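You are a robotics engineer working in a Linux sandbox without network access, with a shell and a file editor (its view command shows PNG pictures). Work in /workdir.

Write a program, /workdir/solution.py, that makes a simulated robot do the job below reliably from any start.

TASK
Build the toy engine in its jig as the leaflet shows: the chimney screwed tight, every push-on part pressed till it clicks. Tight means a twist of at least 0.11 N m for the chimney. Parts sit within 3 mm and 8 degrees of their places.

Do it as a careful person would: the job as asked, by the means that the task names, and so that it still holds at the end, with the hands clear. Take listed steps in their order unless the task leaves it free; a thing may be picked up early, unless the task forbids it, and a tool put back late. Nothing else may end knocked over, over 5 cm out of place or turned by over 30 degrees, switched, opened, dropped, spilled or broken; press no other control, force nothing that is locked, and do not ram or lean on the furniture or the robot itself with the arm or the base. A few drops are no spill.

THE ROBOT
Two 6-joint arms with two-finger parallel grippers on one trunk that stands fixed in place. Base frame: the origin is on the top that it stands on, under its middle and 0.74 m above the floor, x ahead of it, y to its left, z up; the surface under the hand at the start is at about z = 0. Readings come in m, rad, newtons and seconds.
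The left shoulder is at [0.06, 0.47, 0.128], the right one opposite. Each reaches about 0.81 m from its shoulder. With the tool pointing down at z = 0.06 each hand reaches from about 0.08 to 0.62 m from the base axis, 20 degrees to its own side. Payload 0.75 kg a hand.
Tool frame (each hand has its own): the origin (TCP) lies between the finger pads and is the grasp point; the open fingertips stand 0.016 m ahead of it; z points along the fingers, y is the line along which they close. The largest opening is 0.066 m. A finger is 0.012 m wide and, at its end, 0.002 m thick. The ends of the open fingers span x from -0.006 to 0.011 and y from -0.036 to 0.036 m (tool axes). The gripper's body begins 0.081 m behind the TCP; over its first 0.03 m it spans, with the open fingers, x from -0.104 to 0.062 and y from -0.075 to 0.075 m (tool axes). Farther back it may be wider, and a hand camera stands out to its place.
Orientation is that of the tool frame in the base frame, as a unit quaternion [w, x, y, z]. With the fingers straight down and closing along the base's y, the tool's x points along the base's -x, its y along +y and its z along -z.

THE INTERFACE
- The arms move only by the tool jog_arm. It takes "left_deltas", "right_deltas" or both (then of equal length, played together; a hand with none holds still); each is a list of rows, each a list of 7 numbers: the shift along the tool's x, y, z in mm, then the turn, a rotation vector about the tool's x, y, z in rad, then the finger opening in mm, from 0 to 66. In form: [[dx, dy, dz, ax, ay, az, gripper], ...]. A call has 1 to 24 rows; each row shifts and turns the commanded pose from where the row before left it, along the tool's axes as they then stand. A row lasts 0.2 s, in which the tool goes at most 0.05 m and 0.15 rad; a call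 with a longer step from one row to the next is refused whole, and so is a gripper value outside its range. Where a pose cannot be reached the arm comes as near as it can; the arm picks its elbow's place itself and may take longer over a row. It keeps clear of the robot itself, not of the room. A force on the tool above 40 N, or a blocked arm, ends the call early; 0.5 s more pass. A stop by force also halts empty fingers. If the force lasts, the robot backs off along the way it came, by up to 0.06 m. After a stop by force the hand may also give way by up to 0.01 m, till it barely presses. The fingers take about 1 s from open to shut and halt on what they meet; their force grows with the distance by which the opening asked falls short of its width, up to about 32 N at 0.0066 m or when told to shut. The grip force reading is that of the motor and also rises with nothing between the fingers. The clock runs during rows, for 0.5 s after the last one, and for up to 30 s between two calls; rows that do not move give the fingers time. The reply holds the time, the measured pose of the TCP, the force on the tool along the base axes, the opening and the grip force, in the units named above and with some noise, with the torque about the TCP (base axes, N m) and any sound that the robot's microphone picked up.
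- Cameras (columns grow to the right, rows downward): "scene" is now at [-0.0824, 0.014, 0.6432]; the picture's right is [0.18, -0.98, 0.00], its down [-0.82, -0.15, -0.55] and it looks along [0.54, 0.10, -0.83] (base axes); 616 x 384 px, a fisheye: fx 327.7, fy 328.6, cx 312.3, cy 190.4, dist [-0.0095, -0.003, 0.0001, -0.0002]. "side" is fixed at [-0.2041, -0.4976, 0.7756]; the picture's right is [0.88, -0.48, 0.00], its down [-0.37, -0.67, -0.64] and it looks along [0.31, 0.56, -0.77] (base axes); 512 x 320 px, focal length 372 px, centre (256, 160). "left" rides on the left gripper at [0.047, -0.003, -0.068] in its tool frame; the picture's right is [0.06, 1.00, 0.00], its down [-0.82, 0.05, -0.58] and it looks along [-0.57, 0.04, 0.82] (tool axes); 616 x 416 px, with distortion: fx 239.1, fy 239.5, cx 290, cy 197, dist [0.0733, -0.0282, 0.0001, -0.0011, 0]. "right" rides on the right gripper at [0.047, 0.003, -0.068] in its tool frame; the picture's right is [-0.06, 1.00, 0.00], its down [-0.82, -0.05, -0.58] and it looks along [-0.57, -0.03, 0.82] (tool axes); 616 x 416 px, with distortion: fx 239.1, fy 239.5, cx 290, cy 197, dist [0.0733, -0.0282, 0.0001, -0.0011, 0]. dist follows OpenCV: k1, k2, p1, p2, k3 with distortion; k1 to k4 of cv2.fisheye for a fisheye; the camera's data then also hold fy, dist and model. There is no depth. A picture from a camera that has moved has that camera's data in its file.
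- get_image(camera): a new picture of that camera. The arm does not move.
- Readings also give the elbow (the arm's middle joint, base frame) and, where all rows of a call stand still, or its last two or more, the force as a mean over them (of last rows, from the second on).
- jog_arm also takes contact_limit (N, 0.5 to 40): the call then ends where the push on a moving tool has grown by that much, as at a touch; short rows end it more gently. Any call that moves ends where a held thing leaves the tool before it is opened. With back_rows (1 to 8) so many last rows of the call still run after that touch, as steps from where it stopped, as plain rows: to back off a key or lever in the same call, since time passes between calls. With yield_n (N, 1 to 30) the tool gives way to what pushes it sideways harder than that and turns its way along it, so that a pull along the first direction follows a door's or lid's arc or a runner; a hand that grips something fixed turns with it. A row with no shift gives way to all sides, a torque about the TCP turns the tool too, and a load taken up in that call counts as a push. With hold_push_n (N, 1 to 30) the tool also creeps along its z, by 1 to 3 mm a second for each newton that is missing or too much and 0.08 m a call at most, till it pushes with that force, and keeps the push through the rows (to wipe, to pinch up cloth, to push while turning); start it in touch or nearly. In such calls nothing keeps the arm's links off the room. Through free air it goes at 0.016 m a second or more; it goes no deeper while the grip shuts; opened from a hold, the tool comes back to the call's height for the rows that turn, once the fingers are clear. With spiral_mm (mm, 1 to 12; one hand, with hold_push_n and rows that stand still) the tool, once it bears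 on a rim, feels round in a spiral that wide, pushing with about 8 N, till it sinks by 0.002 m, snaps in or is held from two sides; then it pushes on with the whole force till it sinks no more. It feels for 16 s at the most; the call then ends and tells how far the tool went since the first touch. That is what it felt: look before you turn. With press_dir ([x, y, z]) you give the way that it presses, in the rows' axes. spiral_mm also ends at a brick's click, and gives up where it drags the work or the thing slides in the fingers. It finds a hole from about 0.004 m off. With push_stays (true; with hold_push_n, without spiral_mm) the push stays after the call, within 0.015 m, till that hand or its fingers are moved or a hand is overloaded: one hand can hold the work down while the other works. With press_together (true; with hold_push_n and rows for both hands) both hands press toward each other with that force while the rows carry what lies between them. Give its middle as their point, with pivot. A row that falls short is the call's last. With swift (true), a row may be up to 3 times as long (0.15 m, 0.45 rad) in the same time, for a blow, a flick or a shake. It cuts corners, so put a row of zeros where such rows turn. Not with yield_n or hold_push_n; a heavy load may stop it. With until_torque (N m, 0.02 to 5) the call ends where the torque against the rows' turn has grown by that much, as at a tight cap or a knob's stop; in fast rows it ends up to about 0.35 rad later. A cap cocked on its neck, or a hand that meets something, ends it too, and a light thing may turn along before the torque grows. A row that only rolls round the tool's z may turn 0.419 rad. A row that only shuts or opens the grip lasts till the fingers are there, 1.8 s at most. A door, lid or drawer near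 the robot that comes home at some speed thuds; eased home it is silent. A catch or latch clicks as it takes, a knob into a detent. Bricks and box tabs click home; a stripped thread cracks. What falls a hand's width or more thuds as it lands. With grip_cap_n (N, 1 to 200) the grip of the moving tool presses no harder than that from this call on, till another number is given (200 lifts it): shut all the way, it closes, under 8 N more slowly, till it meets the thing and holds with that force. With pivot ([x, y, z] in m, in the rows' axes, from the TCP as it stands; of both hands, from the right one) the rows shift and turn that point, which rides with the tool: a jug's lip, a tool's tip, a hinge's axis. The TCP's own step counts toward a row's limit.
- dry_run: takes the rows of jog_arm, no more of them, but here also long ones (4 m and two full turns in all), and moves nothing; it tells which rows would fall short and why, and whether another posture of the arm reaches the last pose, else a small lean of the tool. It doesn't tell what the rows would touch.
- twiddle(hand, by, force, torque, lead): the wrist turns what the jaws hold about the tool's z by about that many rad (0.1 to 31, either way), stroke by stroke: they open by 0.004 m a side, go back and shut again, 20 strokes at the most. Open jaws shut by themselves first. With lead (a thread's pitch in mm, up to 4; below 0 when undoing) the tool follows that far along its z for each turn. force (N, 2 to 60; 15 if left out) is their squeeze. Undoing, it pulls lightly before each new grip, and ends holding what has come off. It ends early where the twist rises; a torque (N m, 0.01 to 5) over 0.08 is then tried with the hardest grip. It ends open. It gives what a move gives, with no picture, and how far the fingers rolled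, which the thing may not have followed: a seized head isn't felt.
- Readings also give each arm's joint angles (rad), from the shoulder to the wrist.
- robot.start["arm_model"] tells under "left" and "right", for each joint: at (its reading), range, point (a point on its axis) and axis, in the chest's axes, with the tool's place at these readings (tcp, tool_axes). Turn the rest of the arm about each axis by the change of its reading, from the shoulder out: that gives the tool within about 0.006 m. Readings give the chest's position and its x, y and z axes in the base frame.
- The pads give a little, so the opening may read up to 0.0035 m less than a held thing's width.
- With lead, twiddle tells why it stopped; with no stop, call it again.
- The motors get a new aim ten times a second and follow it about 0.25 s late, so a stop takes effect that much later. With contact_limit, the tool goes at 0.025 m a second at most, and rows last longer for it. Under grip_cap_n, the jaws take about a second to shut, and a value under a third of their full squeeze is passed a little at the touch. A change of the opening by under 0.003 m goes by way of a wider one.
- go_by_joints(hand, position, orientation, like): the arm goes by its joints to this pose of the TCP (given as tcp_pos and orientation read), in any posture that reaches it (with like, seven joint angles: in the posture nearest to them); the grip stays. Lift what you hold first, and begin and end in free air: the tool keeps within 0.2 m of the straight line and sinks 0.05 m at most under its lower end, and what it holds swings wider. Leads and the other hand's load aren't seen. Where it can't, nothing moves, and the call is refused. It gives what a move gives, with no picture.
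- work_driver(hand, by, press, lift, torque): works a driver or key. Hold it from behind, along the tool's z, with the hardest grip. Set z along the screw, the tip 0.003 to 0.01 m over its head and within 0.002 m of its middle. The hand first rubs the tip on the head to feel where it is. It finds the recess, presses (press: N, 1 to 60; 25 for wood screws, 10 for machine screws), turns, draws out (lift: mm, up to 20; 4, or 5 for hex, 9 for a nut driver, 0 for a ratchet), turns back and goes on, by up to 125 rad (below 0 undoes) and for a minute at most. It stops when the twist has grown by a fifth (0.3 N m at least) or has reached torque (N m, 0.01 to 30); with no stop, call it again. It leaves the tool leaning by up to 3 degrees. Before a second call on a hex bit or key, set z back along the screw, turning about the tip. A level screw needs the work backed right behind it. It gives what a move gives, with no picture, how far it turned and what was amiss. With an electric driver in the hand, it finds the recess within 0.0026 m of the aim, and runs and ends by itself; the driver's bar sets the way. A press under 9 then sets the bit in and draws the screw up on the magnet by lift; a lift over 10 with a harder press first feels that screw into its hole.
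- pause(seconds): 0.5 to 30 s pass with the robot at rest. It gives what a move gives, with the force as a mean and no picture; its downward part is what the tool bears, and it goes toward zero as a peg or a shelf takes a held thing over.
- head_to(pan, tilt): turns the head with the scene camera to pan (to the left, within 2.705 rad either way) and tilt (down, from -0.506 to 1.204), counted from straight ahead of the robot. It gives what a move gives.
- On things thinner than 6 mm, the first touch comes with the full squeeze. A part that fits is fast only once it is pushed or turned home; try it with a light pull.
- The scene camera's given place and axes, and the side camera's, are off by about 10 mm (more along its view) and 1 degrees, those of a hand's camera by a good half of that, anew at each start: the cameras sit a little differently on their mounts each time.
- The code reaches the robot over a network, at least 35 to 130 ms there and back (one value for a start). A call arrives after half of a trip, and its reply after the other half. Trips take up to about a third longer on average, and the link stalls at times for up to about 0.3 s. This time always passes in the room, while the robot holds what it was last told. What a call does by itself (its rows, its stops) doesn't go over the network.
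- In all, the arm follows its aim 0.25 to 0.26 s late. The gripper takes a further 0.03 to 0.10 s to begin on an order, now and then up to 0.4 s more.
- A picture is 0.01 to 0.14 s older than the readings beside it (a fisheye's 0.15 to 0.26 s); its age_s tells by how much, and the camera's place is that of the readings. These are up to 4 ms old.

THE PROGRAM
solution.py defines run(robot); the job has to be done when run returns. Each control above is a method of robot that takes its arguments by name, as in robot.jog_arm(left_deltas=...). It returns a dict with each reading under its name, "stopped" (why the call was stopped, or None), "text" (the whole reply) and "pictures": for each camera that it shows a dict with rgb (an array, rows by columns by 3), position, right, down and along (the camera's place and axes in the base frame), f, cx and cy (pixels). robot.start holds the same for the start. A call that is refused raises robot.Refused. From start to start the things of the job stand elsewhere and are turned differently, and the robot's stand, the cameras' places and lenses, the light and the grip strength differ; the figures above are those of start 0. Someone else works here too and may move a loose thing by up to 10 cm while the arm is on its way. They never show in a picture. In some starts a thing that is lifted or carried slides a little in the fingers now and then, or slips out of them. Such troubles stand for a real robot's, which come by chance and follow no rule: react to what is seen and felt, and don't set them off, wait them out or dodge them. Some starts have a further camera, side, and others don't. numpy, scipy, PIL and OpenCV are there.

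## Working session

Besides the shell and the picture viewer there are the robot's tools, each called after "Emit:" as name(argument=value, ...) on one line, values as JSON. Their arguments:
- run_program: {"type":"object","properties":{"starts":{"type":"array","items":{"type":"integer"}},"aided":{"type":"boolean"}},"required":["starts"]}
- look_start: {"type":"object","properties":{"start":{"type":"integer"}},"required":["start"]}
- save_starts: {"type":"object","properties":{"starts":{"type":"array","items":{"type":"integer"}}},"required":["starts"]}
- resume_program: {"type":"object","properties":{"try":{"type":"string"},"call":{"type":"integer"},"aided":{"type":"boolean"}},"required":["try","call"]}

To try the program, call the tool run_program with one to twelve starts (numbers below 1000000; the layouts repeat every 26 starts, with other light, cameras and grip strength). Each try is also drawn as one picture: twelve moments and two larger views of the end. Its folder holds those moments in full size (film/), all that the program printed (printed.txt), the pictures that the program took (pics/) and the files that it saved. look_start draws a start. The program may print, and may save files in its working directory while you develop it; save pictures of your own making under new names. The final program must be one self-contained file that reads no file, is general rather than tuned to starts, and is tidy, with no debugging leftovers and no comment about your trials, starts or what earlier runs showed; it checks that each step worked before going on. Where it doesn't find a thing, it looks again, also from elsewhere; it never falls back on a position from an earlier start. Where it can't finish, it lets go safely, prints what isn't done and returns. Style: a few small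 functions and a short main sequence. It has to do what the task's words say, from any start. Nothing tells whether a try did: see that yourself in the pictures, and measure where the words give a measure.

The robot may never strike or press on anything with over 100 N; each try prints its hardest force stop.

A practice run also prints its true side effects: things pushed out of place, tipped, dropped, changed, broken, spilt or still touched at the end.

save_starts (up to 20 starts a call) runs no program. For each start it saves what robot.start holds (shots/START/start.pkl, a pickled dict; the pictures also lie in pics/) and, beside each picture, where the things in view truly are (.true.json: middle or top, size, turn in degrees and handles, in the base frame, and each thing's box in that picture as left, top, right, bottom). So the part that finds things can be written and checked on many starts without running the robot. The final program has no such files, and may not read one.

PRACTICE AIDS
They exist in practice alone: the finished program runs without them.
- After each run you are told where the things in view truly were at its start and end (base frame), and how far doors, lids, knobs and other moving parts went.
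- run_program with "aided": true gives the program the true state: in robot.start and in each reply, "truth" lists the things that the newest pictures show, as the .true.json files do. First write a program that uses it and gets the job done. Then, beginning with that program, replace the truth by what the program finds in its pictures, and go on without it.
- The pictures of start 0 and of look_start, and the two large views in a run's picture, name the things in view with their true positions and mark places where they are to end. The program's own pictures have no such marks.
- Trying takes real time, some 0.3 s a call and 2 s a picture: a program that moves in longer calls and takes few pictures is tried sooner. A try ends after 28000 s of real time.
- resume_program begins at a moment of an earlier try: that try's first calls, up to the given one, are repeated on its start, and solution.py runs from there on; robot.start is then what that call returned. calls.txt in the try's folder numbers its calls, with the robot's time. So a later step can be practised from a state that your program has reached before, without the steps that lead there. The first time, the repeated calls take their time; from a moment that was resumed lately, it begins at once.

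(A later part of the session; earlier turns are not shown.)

```bash
cd /workdir && sed -n '213,$p' runs/058_start26000/log.txt | grep -v dry_run | cut -c1-220 | head -150; ls runs/058_start26000 runs/058_start26000/film; grep -h "survey cell" runs/*/log.txt | head -100
```

```text
[326] CHECKPOINT before cell real 419 cpu 63 sim 449
[332] grasp -4.25 True 14 [ 3.61 0. 19.52 0. 10. 0. ] None
[338] grasp -4.74 True 14 [ 2.3 0. 19.5 0. -0. 0. ] None
[344] grasp -5.77 True 14 [ 4.56 0. 19.21 0. 18. 0. ] None
[350] grasp -6.06 True 14 [ 4.56 0. 19.21 0. 18. 0. ] None
[356] grasp -23.1 True 14 [ 3.61 0. 19.52 0. 10. 0. ] None
[362] grasp -24.71 False 14.0 [10.65 -0. 17.24 0. 39. -0. ] None
[368] grasp -25.46 False 14.0 [17.41 0. 18.21 0. 30. -0. ] None
[374] grasp -25.61 False 14.0 [ 13.43 0. 20.51 46.59 0. 173.87] None
[380] grasp -25.69 False 14.0 [ 8.54 0. 19.77 67.43 0. 166.89] None
[386] grasp -30.41 False 14.0 [ 8.53 -0. 18.21 0. 30. -0. ] None
[392] grasp -32.67 False 14.0 [19.53 0. 17.24 0. 39. -0. ] None
[398] grasp -41.13 False 14.0 [ 17.42 0. 19.77 67.43 0. 166.89] None
[398] TROUBLE cell the hand cannot get at it [163.17 -47.88 109.26 126.73 126.61 -0.75] 41.7
[405]  >> jog_arm ["stopped in row 16 (left hand : the arm was blocked (arm near the robot's body ; the commanded pose is now the measured one"]
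[405] TROUBLE cell stopped in row 16 (left hand : the arm was blocked (arm near the robot's body ; the commanded pose is now the measured one [ 183. 343.15 93.35 -116.7 -114.85 23.9 ] 65.9
[416] explain 0.01 [( 0.35 ,  [ -29., 29., 0., -0., -0., -119.]  , ( 0.1 ,  [ -37., 14., 0., -0., -0., -119.]  , ( 0.09 ,  [-21., 43., 0., 0., 0., 61.]  ]
[416] FOUND cell 0.35 [ 149.07 374.27 0. -0. -0. -119.13]
[422] grasp -2.05 True 14 [ 3.61 0. 19.52 0. 10. 0. ] None
[428] grasp -2.8 True 14 [ 4.56 0. 19.21 0. 18. 0. ] None
[434] grasp -4.68 True 14 [ 4.56 0. 19.21 0. 18. 0. ] None
[440] grasp -4.7 True 14 [ 2.3 0. 19.5 0. -0. 0. ] None
[446] grasp -11.36 True 14 [ 3.61 0. 19.52 0. 10. 0. ] None
[449] grasp -23.95 False 14.0 [ 8.54 0. 19.77 67.43 0. 166.89] None
[455] grasp -24.71 False 14.0 [10.65 -0. 17.24 0. 39. 0. ] None
[461] grasp -25.96 False 14.0 [17.41 -0. 18.21 0. 30. 0. ] None
[464] grasp -26.2 False 14.0 [ 13.43 -0. 20.51 46.59 0. 173.87] None
[466] grasp -30.15 False 14.0 [ 4.54 0. 20.51 46.59 0. 173.87] None
[472] grasp -30.24 False 14.0 [ 8.53 -0. 18.21 0. 30. 0. ] None
[478] grasp -32.67 False 14.0 [19.53 -0. 17.24 0. 39. 0. ] None
[478] TROUBLE cell the hand cannot get at it [ 208.74 367.09 76.67 -112.78 -112.71 26.61] 65.9
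[494]  >> jog_arm ["left hand out of reach, approached as far as the arm can: row 6 (row 6: the arm would meet the robot's body; short by 0.005 m and 0.105 rad "]
[495] TROUBLE cell out of reach [ 187.93 360.59 103.15 -126.77 -107.36 0.05] 66.1
[506] explain 0.01 [( 0.38 ,  [ -38., 8., 0., -0., -0., -119.]  , ( 0.23 ,  [-34., 6., 4., -10., -41., -99.]  , ( 0.1 ,  [ -46., -6., 0., -0., -0., -120.]  ]
[506] FOUND cell 0.38 [ 148.74 373.84 0. -0. -0. -119.35]
[512] grasp -2.05 True 14 [ 3.61 0. 19.52 0. 10. 0. ] None
[518] grasp -2.8 True 14 [ 4.56 0. 19.21 0. 18. 0. ] None
[524] grasp -3.93 True 14 [ 4.56 0. 19.21 0. 18. 0. ] None
[530] grasp -4.7 True 14 [ 2.3 0. 19.5 0. -0. 0. ] None
[536] grasp -10.97 True 14 [ 3.61 0. 19.52 0. 10. 0. ] None
[538] grasp -23.95 False 14.0 [ 8.54 0. 19.77 67.43 0. 166.89] None
[544] grasp -24.71 False 14.0 [10.65 0. 17.24 0. 39. -0. ] None
[550] grasp -28.03 False 14.0 [17.41 0. 18.21 0. 30. -0. ] None
[552] grasp -28.3 False 14.0 [ 13.43 0. 20.51 46.59 0. 173.87] None
[554] grasp -30.13 False 14.0 [ 4.54 0. 20.51 46.59 0. 173.87] None
[560] grasp -30.24 False 14.0 [ 8.53 0. 18.21 0. 30. -0. ] None
[566] grasp -32.67 False 14.0 [19.53 0. 17.24 0. 39. -0. ] None
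[566] TROUBLE cell the hand cannot get at it [ 218.39 388.98 74.72 -112.43 -112.88 25.8 ] 66.1
[584] explain 0.33 [( 0.35 ,  [-2., -0., 0., 0., 0., -0.]  , ( 0.1 ,  [ -14., -0., 0., -0., -0., -180.]  , ( 0.08 ,  [17., 0., 0., 0., 0., 1.]  ]
[584] FOUND cell 0.35 [ 149.56 375.52 0. -0. -0. -119.4 ]
[590] grasp -4.11 True 14 [ 3.61 0. 19.52 0. 10. 0. ] None
[596] grasp -4.95 True 14 [ 2.3 0. 19.5 0. -0. 0. ] None
[602] grasp -5.73 True 14 [ 4.56 0. 19.21 0. 18. 0. ] None
[608] grasp -6.0 True 14 [ 4.56 0. 19.21 0. 18. 0. ] None
[614] grasp -17.76 True 14 [ 3.61 0. 19.52 0. 10. 0. ] None
[620] grasp -24.71 False 14.0 [10.65 -0. 17.24 0. 39. 0. ] None
[626] grasp -25.42 False 14.0 [17.41 -0. 18.21 0. 30. 0. ] None
[630] grasp -25.59 False 14.0 [ 13.43 0. 20.51 46.59 0. 173.87] None
[635] grasp -25.7 False 14.0 [ 8.54 0. 19.77 67.43 0. 166.89] None
[641] grasp -30.24 False 14.0 [ 8.53 -0. 18.21 0. 30. 0. ] None
[645] grasp -30.57 False 14.0 [ 4.54 0. 20.51 46.59 0. 173.87] None
[651] grasp -32.67 False 14.0 [19.53 -0. 17.24 0. 39. 0. ] None
[651] TROUBLE cell the hand cannot get at it [ 162.58 367.05 83.15 -110.49 -111.81 -11.3 ] 65.8
[675] explain 0.33 [( 0.34 ,  [0., 1., 0., 0., 0., 0.]  , ( 0.1 ,  [-12., 1., 0., 0., 0., 180.]  , ( 0.09 ,  [19., 1., 0., 0., 0., -0.]  ]
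[675] FOUND cell 0.34 [ 149.98 374.9 0. -0. -0. -119.23]
[681] grasp -2.05 True 14 [ 3.61 0. 19.52 0. 10. 0. ] None
[687] grasp -2.8 True 14 [ 4.56 0. 19.21 0. 18. 0. ] None
[693] grasp -4.7 True 14 [ 2.3 0. 19.5 0. -0. 0. ] None
[699] grasp -4.82 True 14 [ 4.56 0. 19.21 0. 18. 0. ] None
[705] grasp -11.51 True 14 [ 3.61 0. 19.52 0. 10. 0. ] None
[710] grasp -23.95 False 14.0 [ 8.54 0. 19.77 -67.43 -0. -166.89] None
[716] grasp -24.36 False 14.0 [17.41 0. 18.21 0. 30. 0. ] None
[722] grasp -24.71 False 14.0 [10.65 0. 17.24 0. 39. 0. ] None
[727] grasp -24.74 False 14.0 [ 13.43 0. 20.51 -46.59 -0. -173.87] None
[733] grasp -30.24 False 14.0 [ 8.53 0. 18.21 0. 30. 0. ] None
[737] grasp -30.28 False 14.0 [ 4.54 0. 20.51 -46.59 -0. -173.87] None
[743] grasp -32.67 False 14.0 [19.53 0. 17.24 0. 39. 0. ] None
[743] TROUBLE cell the hand cannot get at it [ 162.08 378.03 84.39 -75.93 -135.84 -3.68] 65.9
[760]  >> jog_arm ["left hand out of reach, approached as far as the arm can: row 7 (row 7: the arm would meet the robot's body; short by 0.006 m and 0.087 rad "]
[761] TROUBLE cell out of reach [ 182.7 357.37 105.74 -119.29 -114.57 -3.95] 66.0
[763] END real 592 cpu 102 sim 616 mem 414
runs/058_start26000:
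calls.txt
ck_132.pkl
ck_173.pkl
ck_213.pkl
ck_252.pkl
ck_288.pkl
ck_326.pkl
ck_70.pkl
film
film.png
log.txt
pics
printed.txt
solution.py
views.pkl

runs/058_start26000/film:
00_0s.png
01_21s.png
02_48s.png
03_82s.png
04_113s.png
05_150s.png
06_209s.png
07_260s.png
08_360s.png
09_495s.png
10_550s.png
11_616s.png
[60] survey cell 0.27 [207.97 332.08 -85.37]
[60] survey cell 0.15 [ 152.85 374.56 -119.33]
[311] survey cell 0.17 [ 155.74 374.97 -121.3 ]
[60] survey cell 0.3 [208.69 331.87 -77.94]
[82] survey cell 0.31 [208.91 331.79 -81.41]
[95] survey cell 0.27 [206.55 331.43 -83.61]
[63] survey cell 0.16 [ 288.75 320.87 -125.3 ]
[63] survey cell 0.27 [ 281.21 252.17 -102.5 ]
[62] survey cell 0.27 [208.25 329.96 0. 0. 0. -82.46]
[65] survey cell 0.23 [ 230.67 335.07 0. -0. -0. -122.97]
[65] survey cell 0.29 [296.59 293.22 0. 0. 0. -65.7 ]
[65] survey cell 0.22 [ 287.13 319.53 0. -0. -0. -123.64]
[116] survey cell 0.25 [ 285.76 319.96 0. -0. -0. -117.54]
[123] survey cell 0.26 [ 285.38 319.85 0. -0. -0. -118.2 ]
[130] survey cell 0.27 [ 285.39 319.89 0. -0. -0. -118.02]
[137] survey cell 0.27 [ 284.2 320. 0. -0. -0. -119.52]
[151] survey cell 0.27 [ 284.86 319.85 0. -0. -0. -122.61]
[158] survey cell 0.27 [ 284.42 319.42 0. -0. -0. -122.43]
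[167] survey cell 0.29 [ 287.2 322.18 0. -0. -0. -118.47]
[65] survey cell 0.19 [ 280.15 252.1 0. -0. -0. -101.85]
[65] survey cell 0.32 [225.59 371.67 0. 0. 0. -51.98]
[65] survey cell 0.17 [161.56 373.42 0. 0. 0. -78.37]
[65] survey cell 0.27 [ 204.53 396.26 0. -0. -0. -116.69]
[65] survey cell 0.3 [370.83 229.6 0. 0. 0. -72.57]
[65] survey cell 0.19 [171.97 381.53 0. 0. 0. -74.5 ]
[65] survey cell 0.26 [ 379.46 311.43 0. -0. -0. -116.32]
[70] survey cell 0.3 [208.06 332.12 0. 0. 0. -84.23]
[68] survey cell 0.32 [297.66 292.96 0. 0. 0. -62.06]
[68] survey cell 0.23 [157.72 374.78 0. 0. 0. -75.76]
[68] survey cell 0.23 [170.4 381.45 0. 0. 0. -72.37]
[68] survey cell 0.31 [259.35 347.82 0. 0. 0. -77.62]
[68] survey cell 0.28 [111.11 337.07 0. 0. 0. -71.23]
[68] survey cell 0.28 [110.4 334.97 0. 0. 0. -76.57]
[68] survey cell 0.26 [ 230.6 334.7 0. -0. -0. -119.84]
[68] survey cell 0.38 [229.38 372.31 0. 0. 0. -60.06]
[68] survey cell 0.36 [367.91 228.91 0. 0. 0. -76.69]
[68] survey cell 0.24 [286.64 361.79 0. 0. 0. -81.16]
[68] survey cell 0.24 [276.94 276.6 0. -0. -0. -93.78]
[68] survey cell 0.33 [208.99 332.74 0. 0. 0. -83.96]
[68] survey cell 0.34 [297.26 293.28 0. 0. 0. -73.07]
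[68] survey cell 0.2 [ 230.98 333.9 0. -0. -0. -122.12]
[68] survey cell 0.27 [110.65 334.49 0. 0. 0. -74.99]
[68] survey cell 0.3 [170.09 380.83 0. 0. 0. -67.3 ]
[68] survey cell 0.2 [ 375.75 307.68 0. -0. -0. -112.55]
[68] survey cell 0.26 [300.7 343.31 0. 0. 0. -79.81]
[68] survey cell 0.33 [230.23 373.14 0. 0. 0. -56.14]
[68] survey cell 0.22 [162.83 374.77 0. 0. 0. -78.51]
[68] survey cell 0.39 [368.05 227.8 0. 0. 0. -71.68]
[68] survey cell 0.31 [302.67 341.17 0. 0. 0. -80.4 ]
[68] survey cell 0.28 [275.49 238.43 0. 0. 0. -89.96]
[68] survey cell 0.35 [196.11 331.56 0. 0. 0. -78.72]
[68] survey cell 0.34 [179.04 378.38 0. 0. 0. -62.08]
[68] survey cell 0.3 [280.6 347.53 0. 0. 0. -69.65]
[68] survey cell 0.27 [111.11 334.85 0. 0. 0. -73.76]
[68] survey cell 0.24 [ 151.47 376.67 0. -0. -0. -120.56]
[68] survey cell 0.41 [298.28 290.59 0. 0. 0. -69.71]
[68] survey cell 0.22 [ 280.02 254.83 0. -0. -0. -105.14]
[68] survey cell 0.33 [266.73 375.72 0. 0. 0. -55.3 ]
[68] survey cell 0.25 [207.5 330.79 0. 0. 0. -83.19]
[68] survey cell 0.35 [ 230.96 334.46 0. -0. -0. -121.39]
[68] survey cell 0.26 [ 288.09 319.39 0. -0. -0. -119.62]
[68] survey cell 0.3 [226.95 371.28 0. 0. 0. -54.7 ]
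[76] survey cell 0.25 [ 19.2 -331.33 0. 0. 0. 105.71]
[68] survey cell 0.33 [277.39 274.38 0. -0. -0. -93.24]
[70] survey cell 0.27 [ 287.88 319.73 0. -0. -0. -119.89]
[70] survey cell 0.23 [160.99 375.83 0. 0. 0. -81.07]
[70] survey cell 0.36 [ 208.27 395.78 0. -0. -0. -116.88]
[70] survey cell 0.34 [366.11 228.26 0. 0. 0. -76.15]
[90] survey cell 0.24 [ 22.75 -332.88 0. 0. 0. 105.39]
[70] survey cell 0.26 [173.55 383.07 0. 0. 0. -70.53]
[70] survey cell 0.27 [ 379.57 309.39 0. -0. -0. -115.23]
[70] survey cell 0.28 [258.47 346.01 0. 0. 0. -83. ]
[70] survey cell 0.31 [289.52 363.48 0. 0. 0. -82.91]
[70] survey cell 0.25 [112.4 335.99 0. 0. 0. -72.95]
[90] survey cell 0.22 [ 21.39 -329.6 0. 0. 0. 105.53]
[72] survey cell 0.34 [299.81 340.59 0. 0. 0. -80.97]
[70] survey cell 0.4 [ 230.29 335.27 0. -0. -0. -120.64]
[70] survey cell 0.31 [ 288.01 318.95 0. -0. -0. -120.14]
[70] survey cell 0.24 [172.39 383.38 0. 0. 0. -71.67]
[70] survey cell 0.26 [ 378.81 309.96 0. -0. -0. -116.39]
[70] survey cell 0.29 [ 228.72 332.58 0. -0. -0. -118.44]
[70] survey cell 0.29 [299.5 340.18 0. 0. 0. -78.57]
[70] survey cell 0.31 [281.39 277.51 0. -0. -0. -90.18]
[70] survey cell 0.27 [264.56 370.71 0. 0. 0. -57.72]
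[70] survey cell 0.24 [177.61 390.57 0. -0. -0. -93.67]
[90] survey cell 0.29 [ 20.91 -329.35 0. 0. 0. 106.04]
[70] survey cell 0.31 [292.87 357.23 0. 0. 0. -59.9 ]
[67] survey cell 0.27 [278.42 361.72 0. 0. 0. -82.85]
[70] survey cell 0.21 [ 288.33 320.32 0. -0. -0. -119.59]
[70] survey cell 0.29 [173.19 382.17 0. 0. 0. -67.43]
[86] survey cell 0.29 [ 23.12 -331.65 0. 0. 0. 106.58]
[90] survey cell 0.28 [ 22.92 -330.09 0. 0. 0. 106.87]
[70] survey cell 0.34 [294.53 357.04 0. 0. 0. -58.91]
[67] survey cell 0.27 [278.13 361.89 0. 0. 0. -82.32]
[70] survey cell 0.21 [ 287.53 321.51 0. -0. -0. -120.15]
[70] survey cell 0.27 [172.94 382.46 0. 0. 0. -67.25]
[90] survey cell 0.26 [ 20.55 -330.67 0. 0. 0. 106.32]
[90] survey cell 0.3 [ 23.24 -330.44 0. 0. 0. 107.62]
[70] survey cell 0.29 [181. 378.59 0. 0. 0. -66.1 ]
[70] survey cell 0.26 [281.73 275.23 0. 0. 0. -89.44]
```

```bash
cd /workdir && cat dev/exp.py; cat dev/pole1.py; cat dev/build.py; ls dev; ls runs | tail -30
```

```text
# practice harness: how low does the robot allow these tool poses near the post? (dry runs only)
def lowest(arm,T,opening):
    arm.opening=opening
    js=[arm.solve(raised(T,h),np.array([1.5,.7,.9,0,1.6,0.])) for h in (70,-40)]
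    if js[0] is None or js[1] is None: return 'ik'
    a,b=[arm.chain(j-arm.offsets)[0] for j in js]
    poses=[arm.command,flat(100,0)@a,a,*between(a,b,5.3,1)][:25]
    t=arm.robot.r.dry_run(**arm.deltas(poses))['text']
    m=re.search(r'would fall short: row (\d+).*?\(row \d+: (.*?); short by ([\d.]+) m',t)
    if not m: return 'ok'
    return '%d%s'%(70-110/(len(poses)-3)*(int(m[1])-2)+1000*float(m[3]),'' if 'body' in m[2] else '*'+m[2][:12])
def _run(robot):
    old=Bench.__new__(Bench); restore(old,None,('054_start224',432)); engine=raised(old.jig,BED)
    bench=Bench(robot)
    for arm,o in zip(bench.arms,old.arms):
        bench.park(arm); arm.offsets=o.offsets
    arm=bench.arms[0]
    for real in (66,50):
        arm.grip(real); say('REAL OPENING',arm.gap)
        for part,leans in ((BODY[0],(-8,0,10,20)),(BODY[5],(-6,0,12,20)),(BODY[6],(6,16)),(BODY[7],(6,))):
            for lean in leans:
                say(part.name,'lean',lean,{c:lowest(arm,engine@seat_of(part)@final_tool(part,lean,c),real) for c in (0,1,2,3,4,5,6,8,10)})
    arm=bench.arms[1]
    for part in (WORKS[0],WORKS[1],WORKS[2],WORKS[4],WORKS[6],BODY[0]._replace(hold=(-10,11))):
        for lean in part.leans[:3]:
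            say('RIGHT',part.name,'lean',lean,{c:lowest(arm,engine@seat_of(part)@final_tool(part,lean,c),66) for c in (0,2,4,6)})
    part=BODY[6]._replace(hold=(-18.7,8)); say('RIGHT cab',lowest(arm,engine@seat_of(part)@final_tool(part,-40),66))
import os; os.chdir('/tmp')
for f in ('load','hooks'): exec(open('/workdir/dev/%s.py'%f).read())
def bench_at(run,call):
    b=Bench.__new__(Bench); restore(b,None,(run,call)); b.engine=raised(b.jig,BED); return b
if __name__=='__main__':
  b=bench_at('051_start198',444); arm=b.arms[0]
  def read_of(T):
    j=arm.solve(T,np.array([1.5,.7,.9,0,1.6,0.])); return None if j is None else arm.chain(j-arm.offsets)[0]
  import ast
  for l in open('/workdir/runs/052_start198/log.txt'):
    m=re.match(r'\[448\] (\w+) dx (\d+) open (\d+) (\{.*\})',l)
    if m:
        part=[p for p in BODY if p.name==m[1]][0]; out={}
        if int(m[3])!=part.width: continue
        for lean,h in ast.literal_eval(m[4]).items():
            if re.match(r'-?\d+$',h):
                T=read_of(raised(b.engine@seat_of(part)@flat(int(m[2]),0)@final_tool(part,lean),int(h)))
                out[lean]=(int(h),round(clearance(carry(T,hand(part.width)),alone('post')).min(),1),round(clearance(carry(T,hand(part.width)),alone('pole')).min(),1))
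        print(m[1],m[2],re.sub(r'np.float64','',str(out)))
  for run,call in (('054_start224',432),('054_start250',427)):
    b=bench_at(run,call); print(run,[ (a.offsets/DEG).round(2) for a in b.arms],six(b.jig))
    for part in WORKS+BODY:
        arm=b.arms[part in WORKS]
        print(part.name,[(lean,cant,[float(round(clearance(carry(b.engine@seat_of(part)@final_tool(part,lean,cant*np.sign(inv(b.jig)[1,3])),hand(part.width+5)),[p]).min(),1)) for p in arm.pole]) for cant in ((0,2.5,5,7.5) if part.name=='footplate' else (0,)) for lean in part.leans])
# build.py dev [RUN CALL] [stop=N] | final
import sys,glob,re
a=sys.argv[1:]
if a[0]=='dev':
    s="for f in ('load','hooks'): exec(open('/workdir/dev/%s.py'%f).read())\n"
    for x in a[1:]:
        if x.startswith('stop='): s+='STOP_AFTER=%s\n'%x[5:]
    for x in a[1:]:
        if x.startswith('use='): s+="exec(open('/workdir/dev/%s.py').read())\n"%x[4:]
    r=[x for x in a[1:] if '=' not in x]
    if r: s+="RESUME=(%r,%s)\n"%tuple(r)
elif a[0]=='log':
    l=open('/workdir/dev/load.py').read().split('\n')
    s="import os,pickle,time\nos.environ['OMP_NUM_THREADS']=os.environ['OPENBLAS_NUM_THREADS']='1'\n"+''.join(open(f).read() for f in sorted(glob.glob('/workdir/src/*.py')))
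    s+='\n'.join(x for x in l if x.startswith(('cv2.setNum','np.set_print','def six','NAME=','def pack')))+'\n'+open('/workdir/dev/hooks.py').read()
else:
    s=''.join(open(f).read() for f in sorted(glob.glob('/workdir/src/*.py')))
    s=re.sub(r'^ *(say|checkpoint)\(.*\n','',s,flags=re.M)
open('/workdir/solution.py','w').write(s)
__pycache__
ba.py
ba1.py
ba2.py
ba3.py
ba4.py
base0.py
build.py
cal1.py
det1.py
det2.py
det3.py
det4.py
det5.py
det6.py
det7.py
det8.py
dr.py
drop.py
drop2.py
ed.py
exp.py
exp_roof.py
fing.pkl
fing.py
fr1.py
fr2.py
hooks.py
hy.py
id1.py
id2.py
id3.py
id4.py
id5.py
id6.py
jig1.py
kin.py
kin2.py
lay.py
lib.py
ln.py
load.py
maps.py
mk.py
models_p.py
piv.py
plan1.py
plan2.py
plan3.py
plot.py
pole1.py
pole2.py
pole3.py
pole4.py
qual.py
s013.py
sheet.py
show.py
src_old
src_old2
src_old3
src_old4
src_old5
src_old6
src_old7
src_old8
src_old9
stat.py
steps.py
stiff.py
sv.py
t1.py
t2.py
t3.py
t4.py
t5.py
t6.py
t7.py
t8.py
tb.py
wt.py
052_start198
053_start179
053_start181
053_start186
053_start192
053_start224
053_start250
054_start179
054_start181
054_start186
054_start192
054_start224
054_start250
055_start16
056_start200
056_start201
056_start224
056_start250
056_start276
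056_start302
057_start203
057_start328
057_start354
057_start380
058_start26000
058_start26003
058_start26015
058_start26017
058_start26018
058_start26024
```

```bash
cd /workdir && grep -l "survey cell 0.24 \[ 151.47" runs/*/log.txt; sed -n '/CHECKPOINT before cell/,/CHECKPOINT before footplate/p' runs/045_start130/log.txt | cut -c1-220 | head -40; grep "learnt" runs/045_start130/log.txt runs/058_start26000/log.txt; cat dev/hooks.py
```

```text
runs/045_start130/log.txt
[309] CHECKPOINT before cell real 635 cpu 96 sim 477
[310]  >> dry_run ["left hand would fall short: row 8, 11 (row 8: the arm would meet the robot's body; short by 0.006 m and 0.0 rad; no clear posture reaches the last pose from here; it does"]
[311]  >> dry_run ["left hand would fall short: row 8, 11 (row 8: the arm would meet the robot's body; short by 0.006 m and 0.0 rad; no clear posture reaches the last pose from here; it does"]
[312]  >> dry_run ["left hand would fall short: row 8, 11 (row 8: the arm would meet the robot's body; short by 0.005 m and 0.0 rad; no clear posture reaches the last pose from here; it does"]
[313]  >> dry_run ["left hand would fall short: row 7, 10 (row 7: the arm would meet the robot's body; short by 0.003 m and 0.0 rad; no clear posture reaches the last pose from here; it does"]
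[314]  >> dry_run ["left hand would fall short: row 10 (row 10: the arm would meet the robot's body; short by 0.008 m and 0.0 rad; no clear posture reaches the last pose from here; it does w"]
[315]  >> dry_run ["left hand would fall short: row 10 (row 10: the arm would meet the robot's body; short by 0.008 m and 0.0 rad; no clear posture reaches the last pose from here; it does w"]
[315] grasp -1.61 True 14 [ 7.13 0. 19.21 0. 18. 0. ] None
[316]  >> dry_run ["left hand would fall short: row 10 (row 10: the arm would meet the robot's body; short by 0.005 m and 0.0 rad; no clear posture reaches the last pose from here; it does w"]
[317]  >> dry_run ["left hand would fall short: row 10 (row 10: the arm would meet the robot's body; short by 0.006 m and 0.0 rad; no clear posture reaches the last pose from here; it does w"]
[318]  >> dry_run ["left hand would fall short: row 10 (row 10: the arm would meet the robot's body; short by 0.006 m and 0.0 rad; no clear posture reaches the last pose from here; it does w"]
[319]  >> dry_run ["left hand would fall short: row 11 (row 11: the arm would meet the robot's body; short by 0.005 m and 0.0 rad; no clear posture reaches the last pose from here; it does w"]
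[320]  >> dry_run ["left hand would fall short: row 10 (row 10: the arm would meet the robot's body; short by 0.006 m and 0.0 rad; no clear posture reaches the last pose from here; it does w"]
[321]  >> dry_run ["left hand would fall short: row 10 (row 10: the arm would meet the robot's body; short by 0.005 m and 0.0 rad; no clear posture reaches the last pose from here; it does w"]
[321] grasp -2.08 True 14 [ 5.04 0. 19.52 0. 10. 0. ] None
[322] grasp -2.6 True 14 [ 7.13 0. 19.21 0. 18. 0. ] [ [162., -49., 107.] ,  [160., 145., 94.] ,  [158., 340., 82.] ,  [158., 340., 82.] ]
[324] explain 0.19 [( 0.21 ,  [ 2., 1., 0., 18., -0., 2.]  , ( 0.05 ,  [ -11., 0., -0., 1., 27., -173.]  , ( 0.03 ,  [20., 1., 0., 18., -0., 0.]  ]
[324] see cell 0.62 122 [ 0.06 -0.01 0.19 -0. -0.02 0.05]
[327] see cell 0.73 122 [-0.28 -0.06 0.61 -0. 0.04 -0.15]
[334] gripped 13.3 [-0.47 -1.32 0.98]
[336] held [ 0.61 ] [ 0.57 -0.07 0.65 0. -0.05 0.1 ]
[337] way [ [147., 367., 95.] ,  [195., 142., 95.] ,  [205., 9., 95.] ,  [205., 9., 88.] ]
[340] held [ 0.63 ] [-0.41 0.01 0.77 0. -0.06 -0.06]
[340] engine 0.52 411 [0.13 0.13 0.3 ] [ 0.29 0.28 1.33 0.06 -0.05 0.09]
[342] held [ 0.69 ] [-0.03 0.45 0.08 -0.02 0.06 -0.09]
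[342] engine 0.49 433 [0.11 0.12 0.23] [-0.21 -0.43 -0.42 -0.02 0.05 -0.01]
[345] held [ 0.65 ] [ 0.03 0.08 0.07 -0. -0. -0.04]
[345] engine 0.5 456 [0.11 0.1 0.2 ] [-0.11 0.09 0.08 0.03 0. 0.02]
[345] hold 3.94
[350] entry [-0.93 -0.61 11.35 -0.19 0.53 -0. ]
[351] down 10.5 [-0.22 -0.21 8.41 -0.21 0.2 -0.12]
[352] down 8 [ 0.52 -0.06 6.52 -0.05 -0.29 -0.18]
[353] down 1 [ 0.6 0.49 4.4 0.11 -0.29 -0.19]
[354] push 4 [ 0.49 0.54 2.08 0.05 -0.53 -0.14] [1.46, -5.74, 6.97]
[355]  >> jog_arm ['heard: snap']
[355] push 8 [ 0.43 0.6 0.09 -0.03 -0.61 -0.1 ] [0.61, -1.83, 11.27]
[361] CHECKPOINT before footplate real 714 cpu 105 sim 541
runs/045_start130/log.txt:[32] learnt [153.5 13.69 0.1 0.06 0.01 -91.08] [-0.06 -0.41 0.05 3.86 0.55 1.9 ] [ 1.87 1.63 1.95 -0.3 0.08 -0.1 ]
runs/045_start130/log.txt:[58] learnt [163.04 18.58 0.34 0.06 -0.09 -90.18] [-0.87 -0.8 0.51 1.46 1.55 -1.85] [-0.94 -0.64 -5.32 -0.15 0.35 -0.17]
runs/058_start26000/log.txt:[34] learnt [153.66 13.62 0.18 0.07 0.02 -91.08] [-0.09 -0.38 -0.03 3.87 0.67 1.86] [ 2.49 4.45 -4.76 -0.15 0.11 -0.36]
runs/058_start26000/log.txt:[60] learnt [163.25 18.58 0.5 0.05 -0.06 -90.16] [-0.87 -0.58 0.36 1.4 1.61 -1.82] [ 3.1 1.76 12.22 -0.65 0.04 -0.12]
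# dev-only: logging, overlays, checkpoints
import re
LOG=open('log.txt','a'); CALLS=[0]; PICS=[]; T0=time.time(); RESUME=None; CLOCK=[0]; STOP_AFTER=None
def say(*a): print('[%d]'%CALLS[0],*[np.round(x,2) if isinstance(x,(float,np.floating)) else re.sub(r'array\(|np.float64\(|\)| {2,}',' ',str(x)) for x in a],file=LOG,flush=True)
class Counting:
    def __init__(s,r): s.r=r; s.start=r.start; s.Refused=r.Refused; s.last=None
    def __getattr__(s,n):
        def call(**k):
            CALLS[0]+=1; r=getattr(s.r,n)(**k); s.last=r; CLOCK[0]=r.get('clock',CLOCK[0])
            extra=[l for l in r.get('text','').split('\n') if l.strip() and not re.match(r"(clock|(left|right)_(tcp_pos|orientation|wrist_force|mean force|torque|finger_gap|gripper_force|joint angles|elbow)|chest|head pan|(left|right) joints allow|truth|truly)",l)] if n!='get_image' else []
            extra=[l[:170] for l in extra if not l.startswith(('stops so far','hardest press'))]
            if extra and (n!='dry_run' or 'short' in r['text']): say('  >>',n,extra)
            if n=='get_image' and 'truth' in r: PICT[0]=r['truth']
            return r
        return call
PICT=[None]
_View=View.__init__; _Fit=Fit.__init__
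def _vinit(s,p):
    _View(s,p); s.rec=dict(call=CALLS[0],pic={**p,'rgb':cv2.imencode('.png',p['rgb'])[1]},fits=[],truth=PICT[0]); PICS.append(s.rec)
def _finit(s,view,group,guess,doubt,others=(),*a,**k):
    _Fit(s,view,group,guess,doubt,others,*a,**k); view.rec.update(pose=view.pose,fingers=pack(view.fingers))
    view.rec['fits'].append(dict(group=pack(group),guess=guess,doubt=doubt,others=pack(others),pose=s.pose,quality=s.quality,pixels=getattr(getattr(s,'edges',0),'pixels',None),hits=getattr(s,'hits',None)))
View.__init__=_vinit; Fit.__init__=_finit
def dump():
    with open('views.pkl','ab') as f, suppress(Exception): pickle.dump(PICS,f)
    PICS.clear()
ALL=WORKS+BODY
def checkpoint(b):
    st={k:(pack(v) if k in('fixtures','built') else {ALL.index(p):T for p,T in v.items()} if k in('loose','fallen') else [ALL.index(p) for p in v] if k in('todo','slid') else v) for k,v in vars(b).items() if k not in('robot','arms')}
    st['arms']=[{k:v for k,v in vars(a).items() if k not in('robot','reply')} for a in b.arms]
    with suppress(Exception): pickle.dump((CALLS[0],st),open('ck_%d.pkl'%CALLS[0],'wb'))
    say('CHECKPOINT before',b.todo[0].name,'real %d cpu %d sim %d'%(time.time()-T0,time.process_time(),CLOCK[0])); dump()
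    if STOP_AFTER is not None and len(b.built)>=STOP_AFTER: raise Trouble('dev stop')
def restore(b,robot,path):
    CALLS[0],st=pickle.load(open(glob.glob('/workdir/runs/%s*/ck_%d.pkl'%path)[0],'rb')); b.robot=robot; b.arms=[]
    for d in st.pop('arms'): a=Arm.__new__(Arm); vars(a).update(d); a.robot=robot; b.arms.append(a)
    for k,v in st.items(): setattr(b,k,unpack(v) if k in('fixtures','built') else {ALL[p]:T for p,T in v.items()} if k in('loose','fallen') else [ALL[p] for p in v] if k in('todo','slid') else v)
_run=run
def run(robot):
    global get_ready
    robot=Counting(robot)
    if RESUME: Bench.__init__=lambda b,r: restore(b,r,RESUME); get_ready=lambda b: None
    try: _run(robot)
    finally: say('END real %d cpu %d sim %d mem %d'%(time.time()-T0,time.process_time(),CLOCK[0],__import__('resource').getrusage(0).ru_maxrss/1000)); dump()
```

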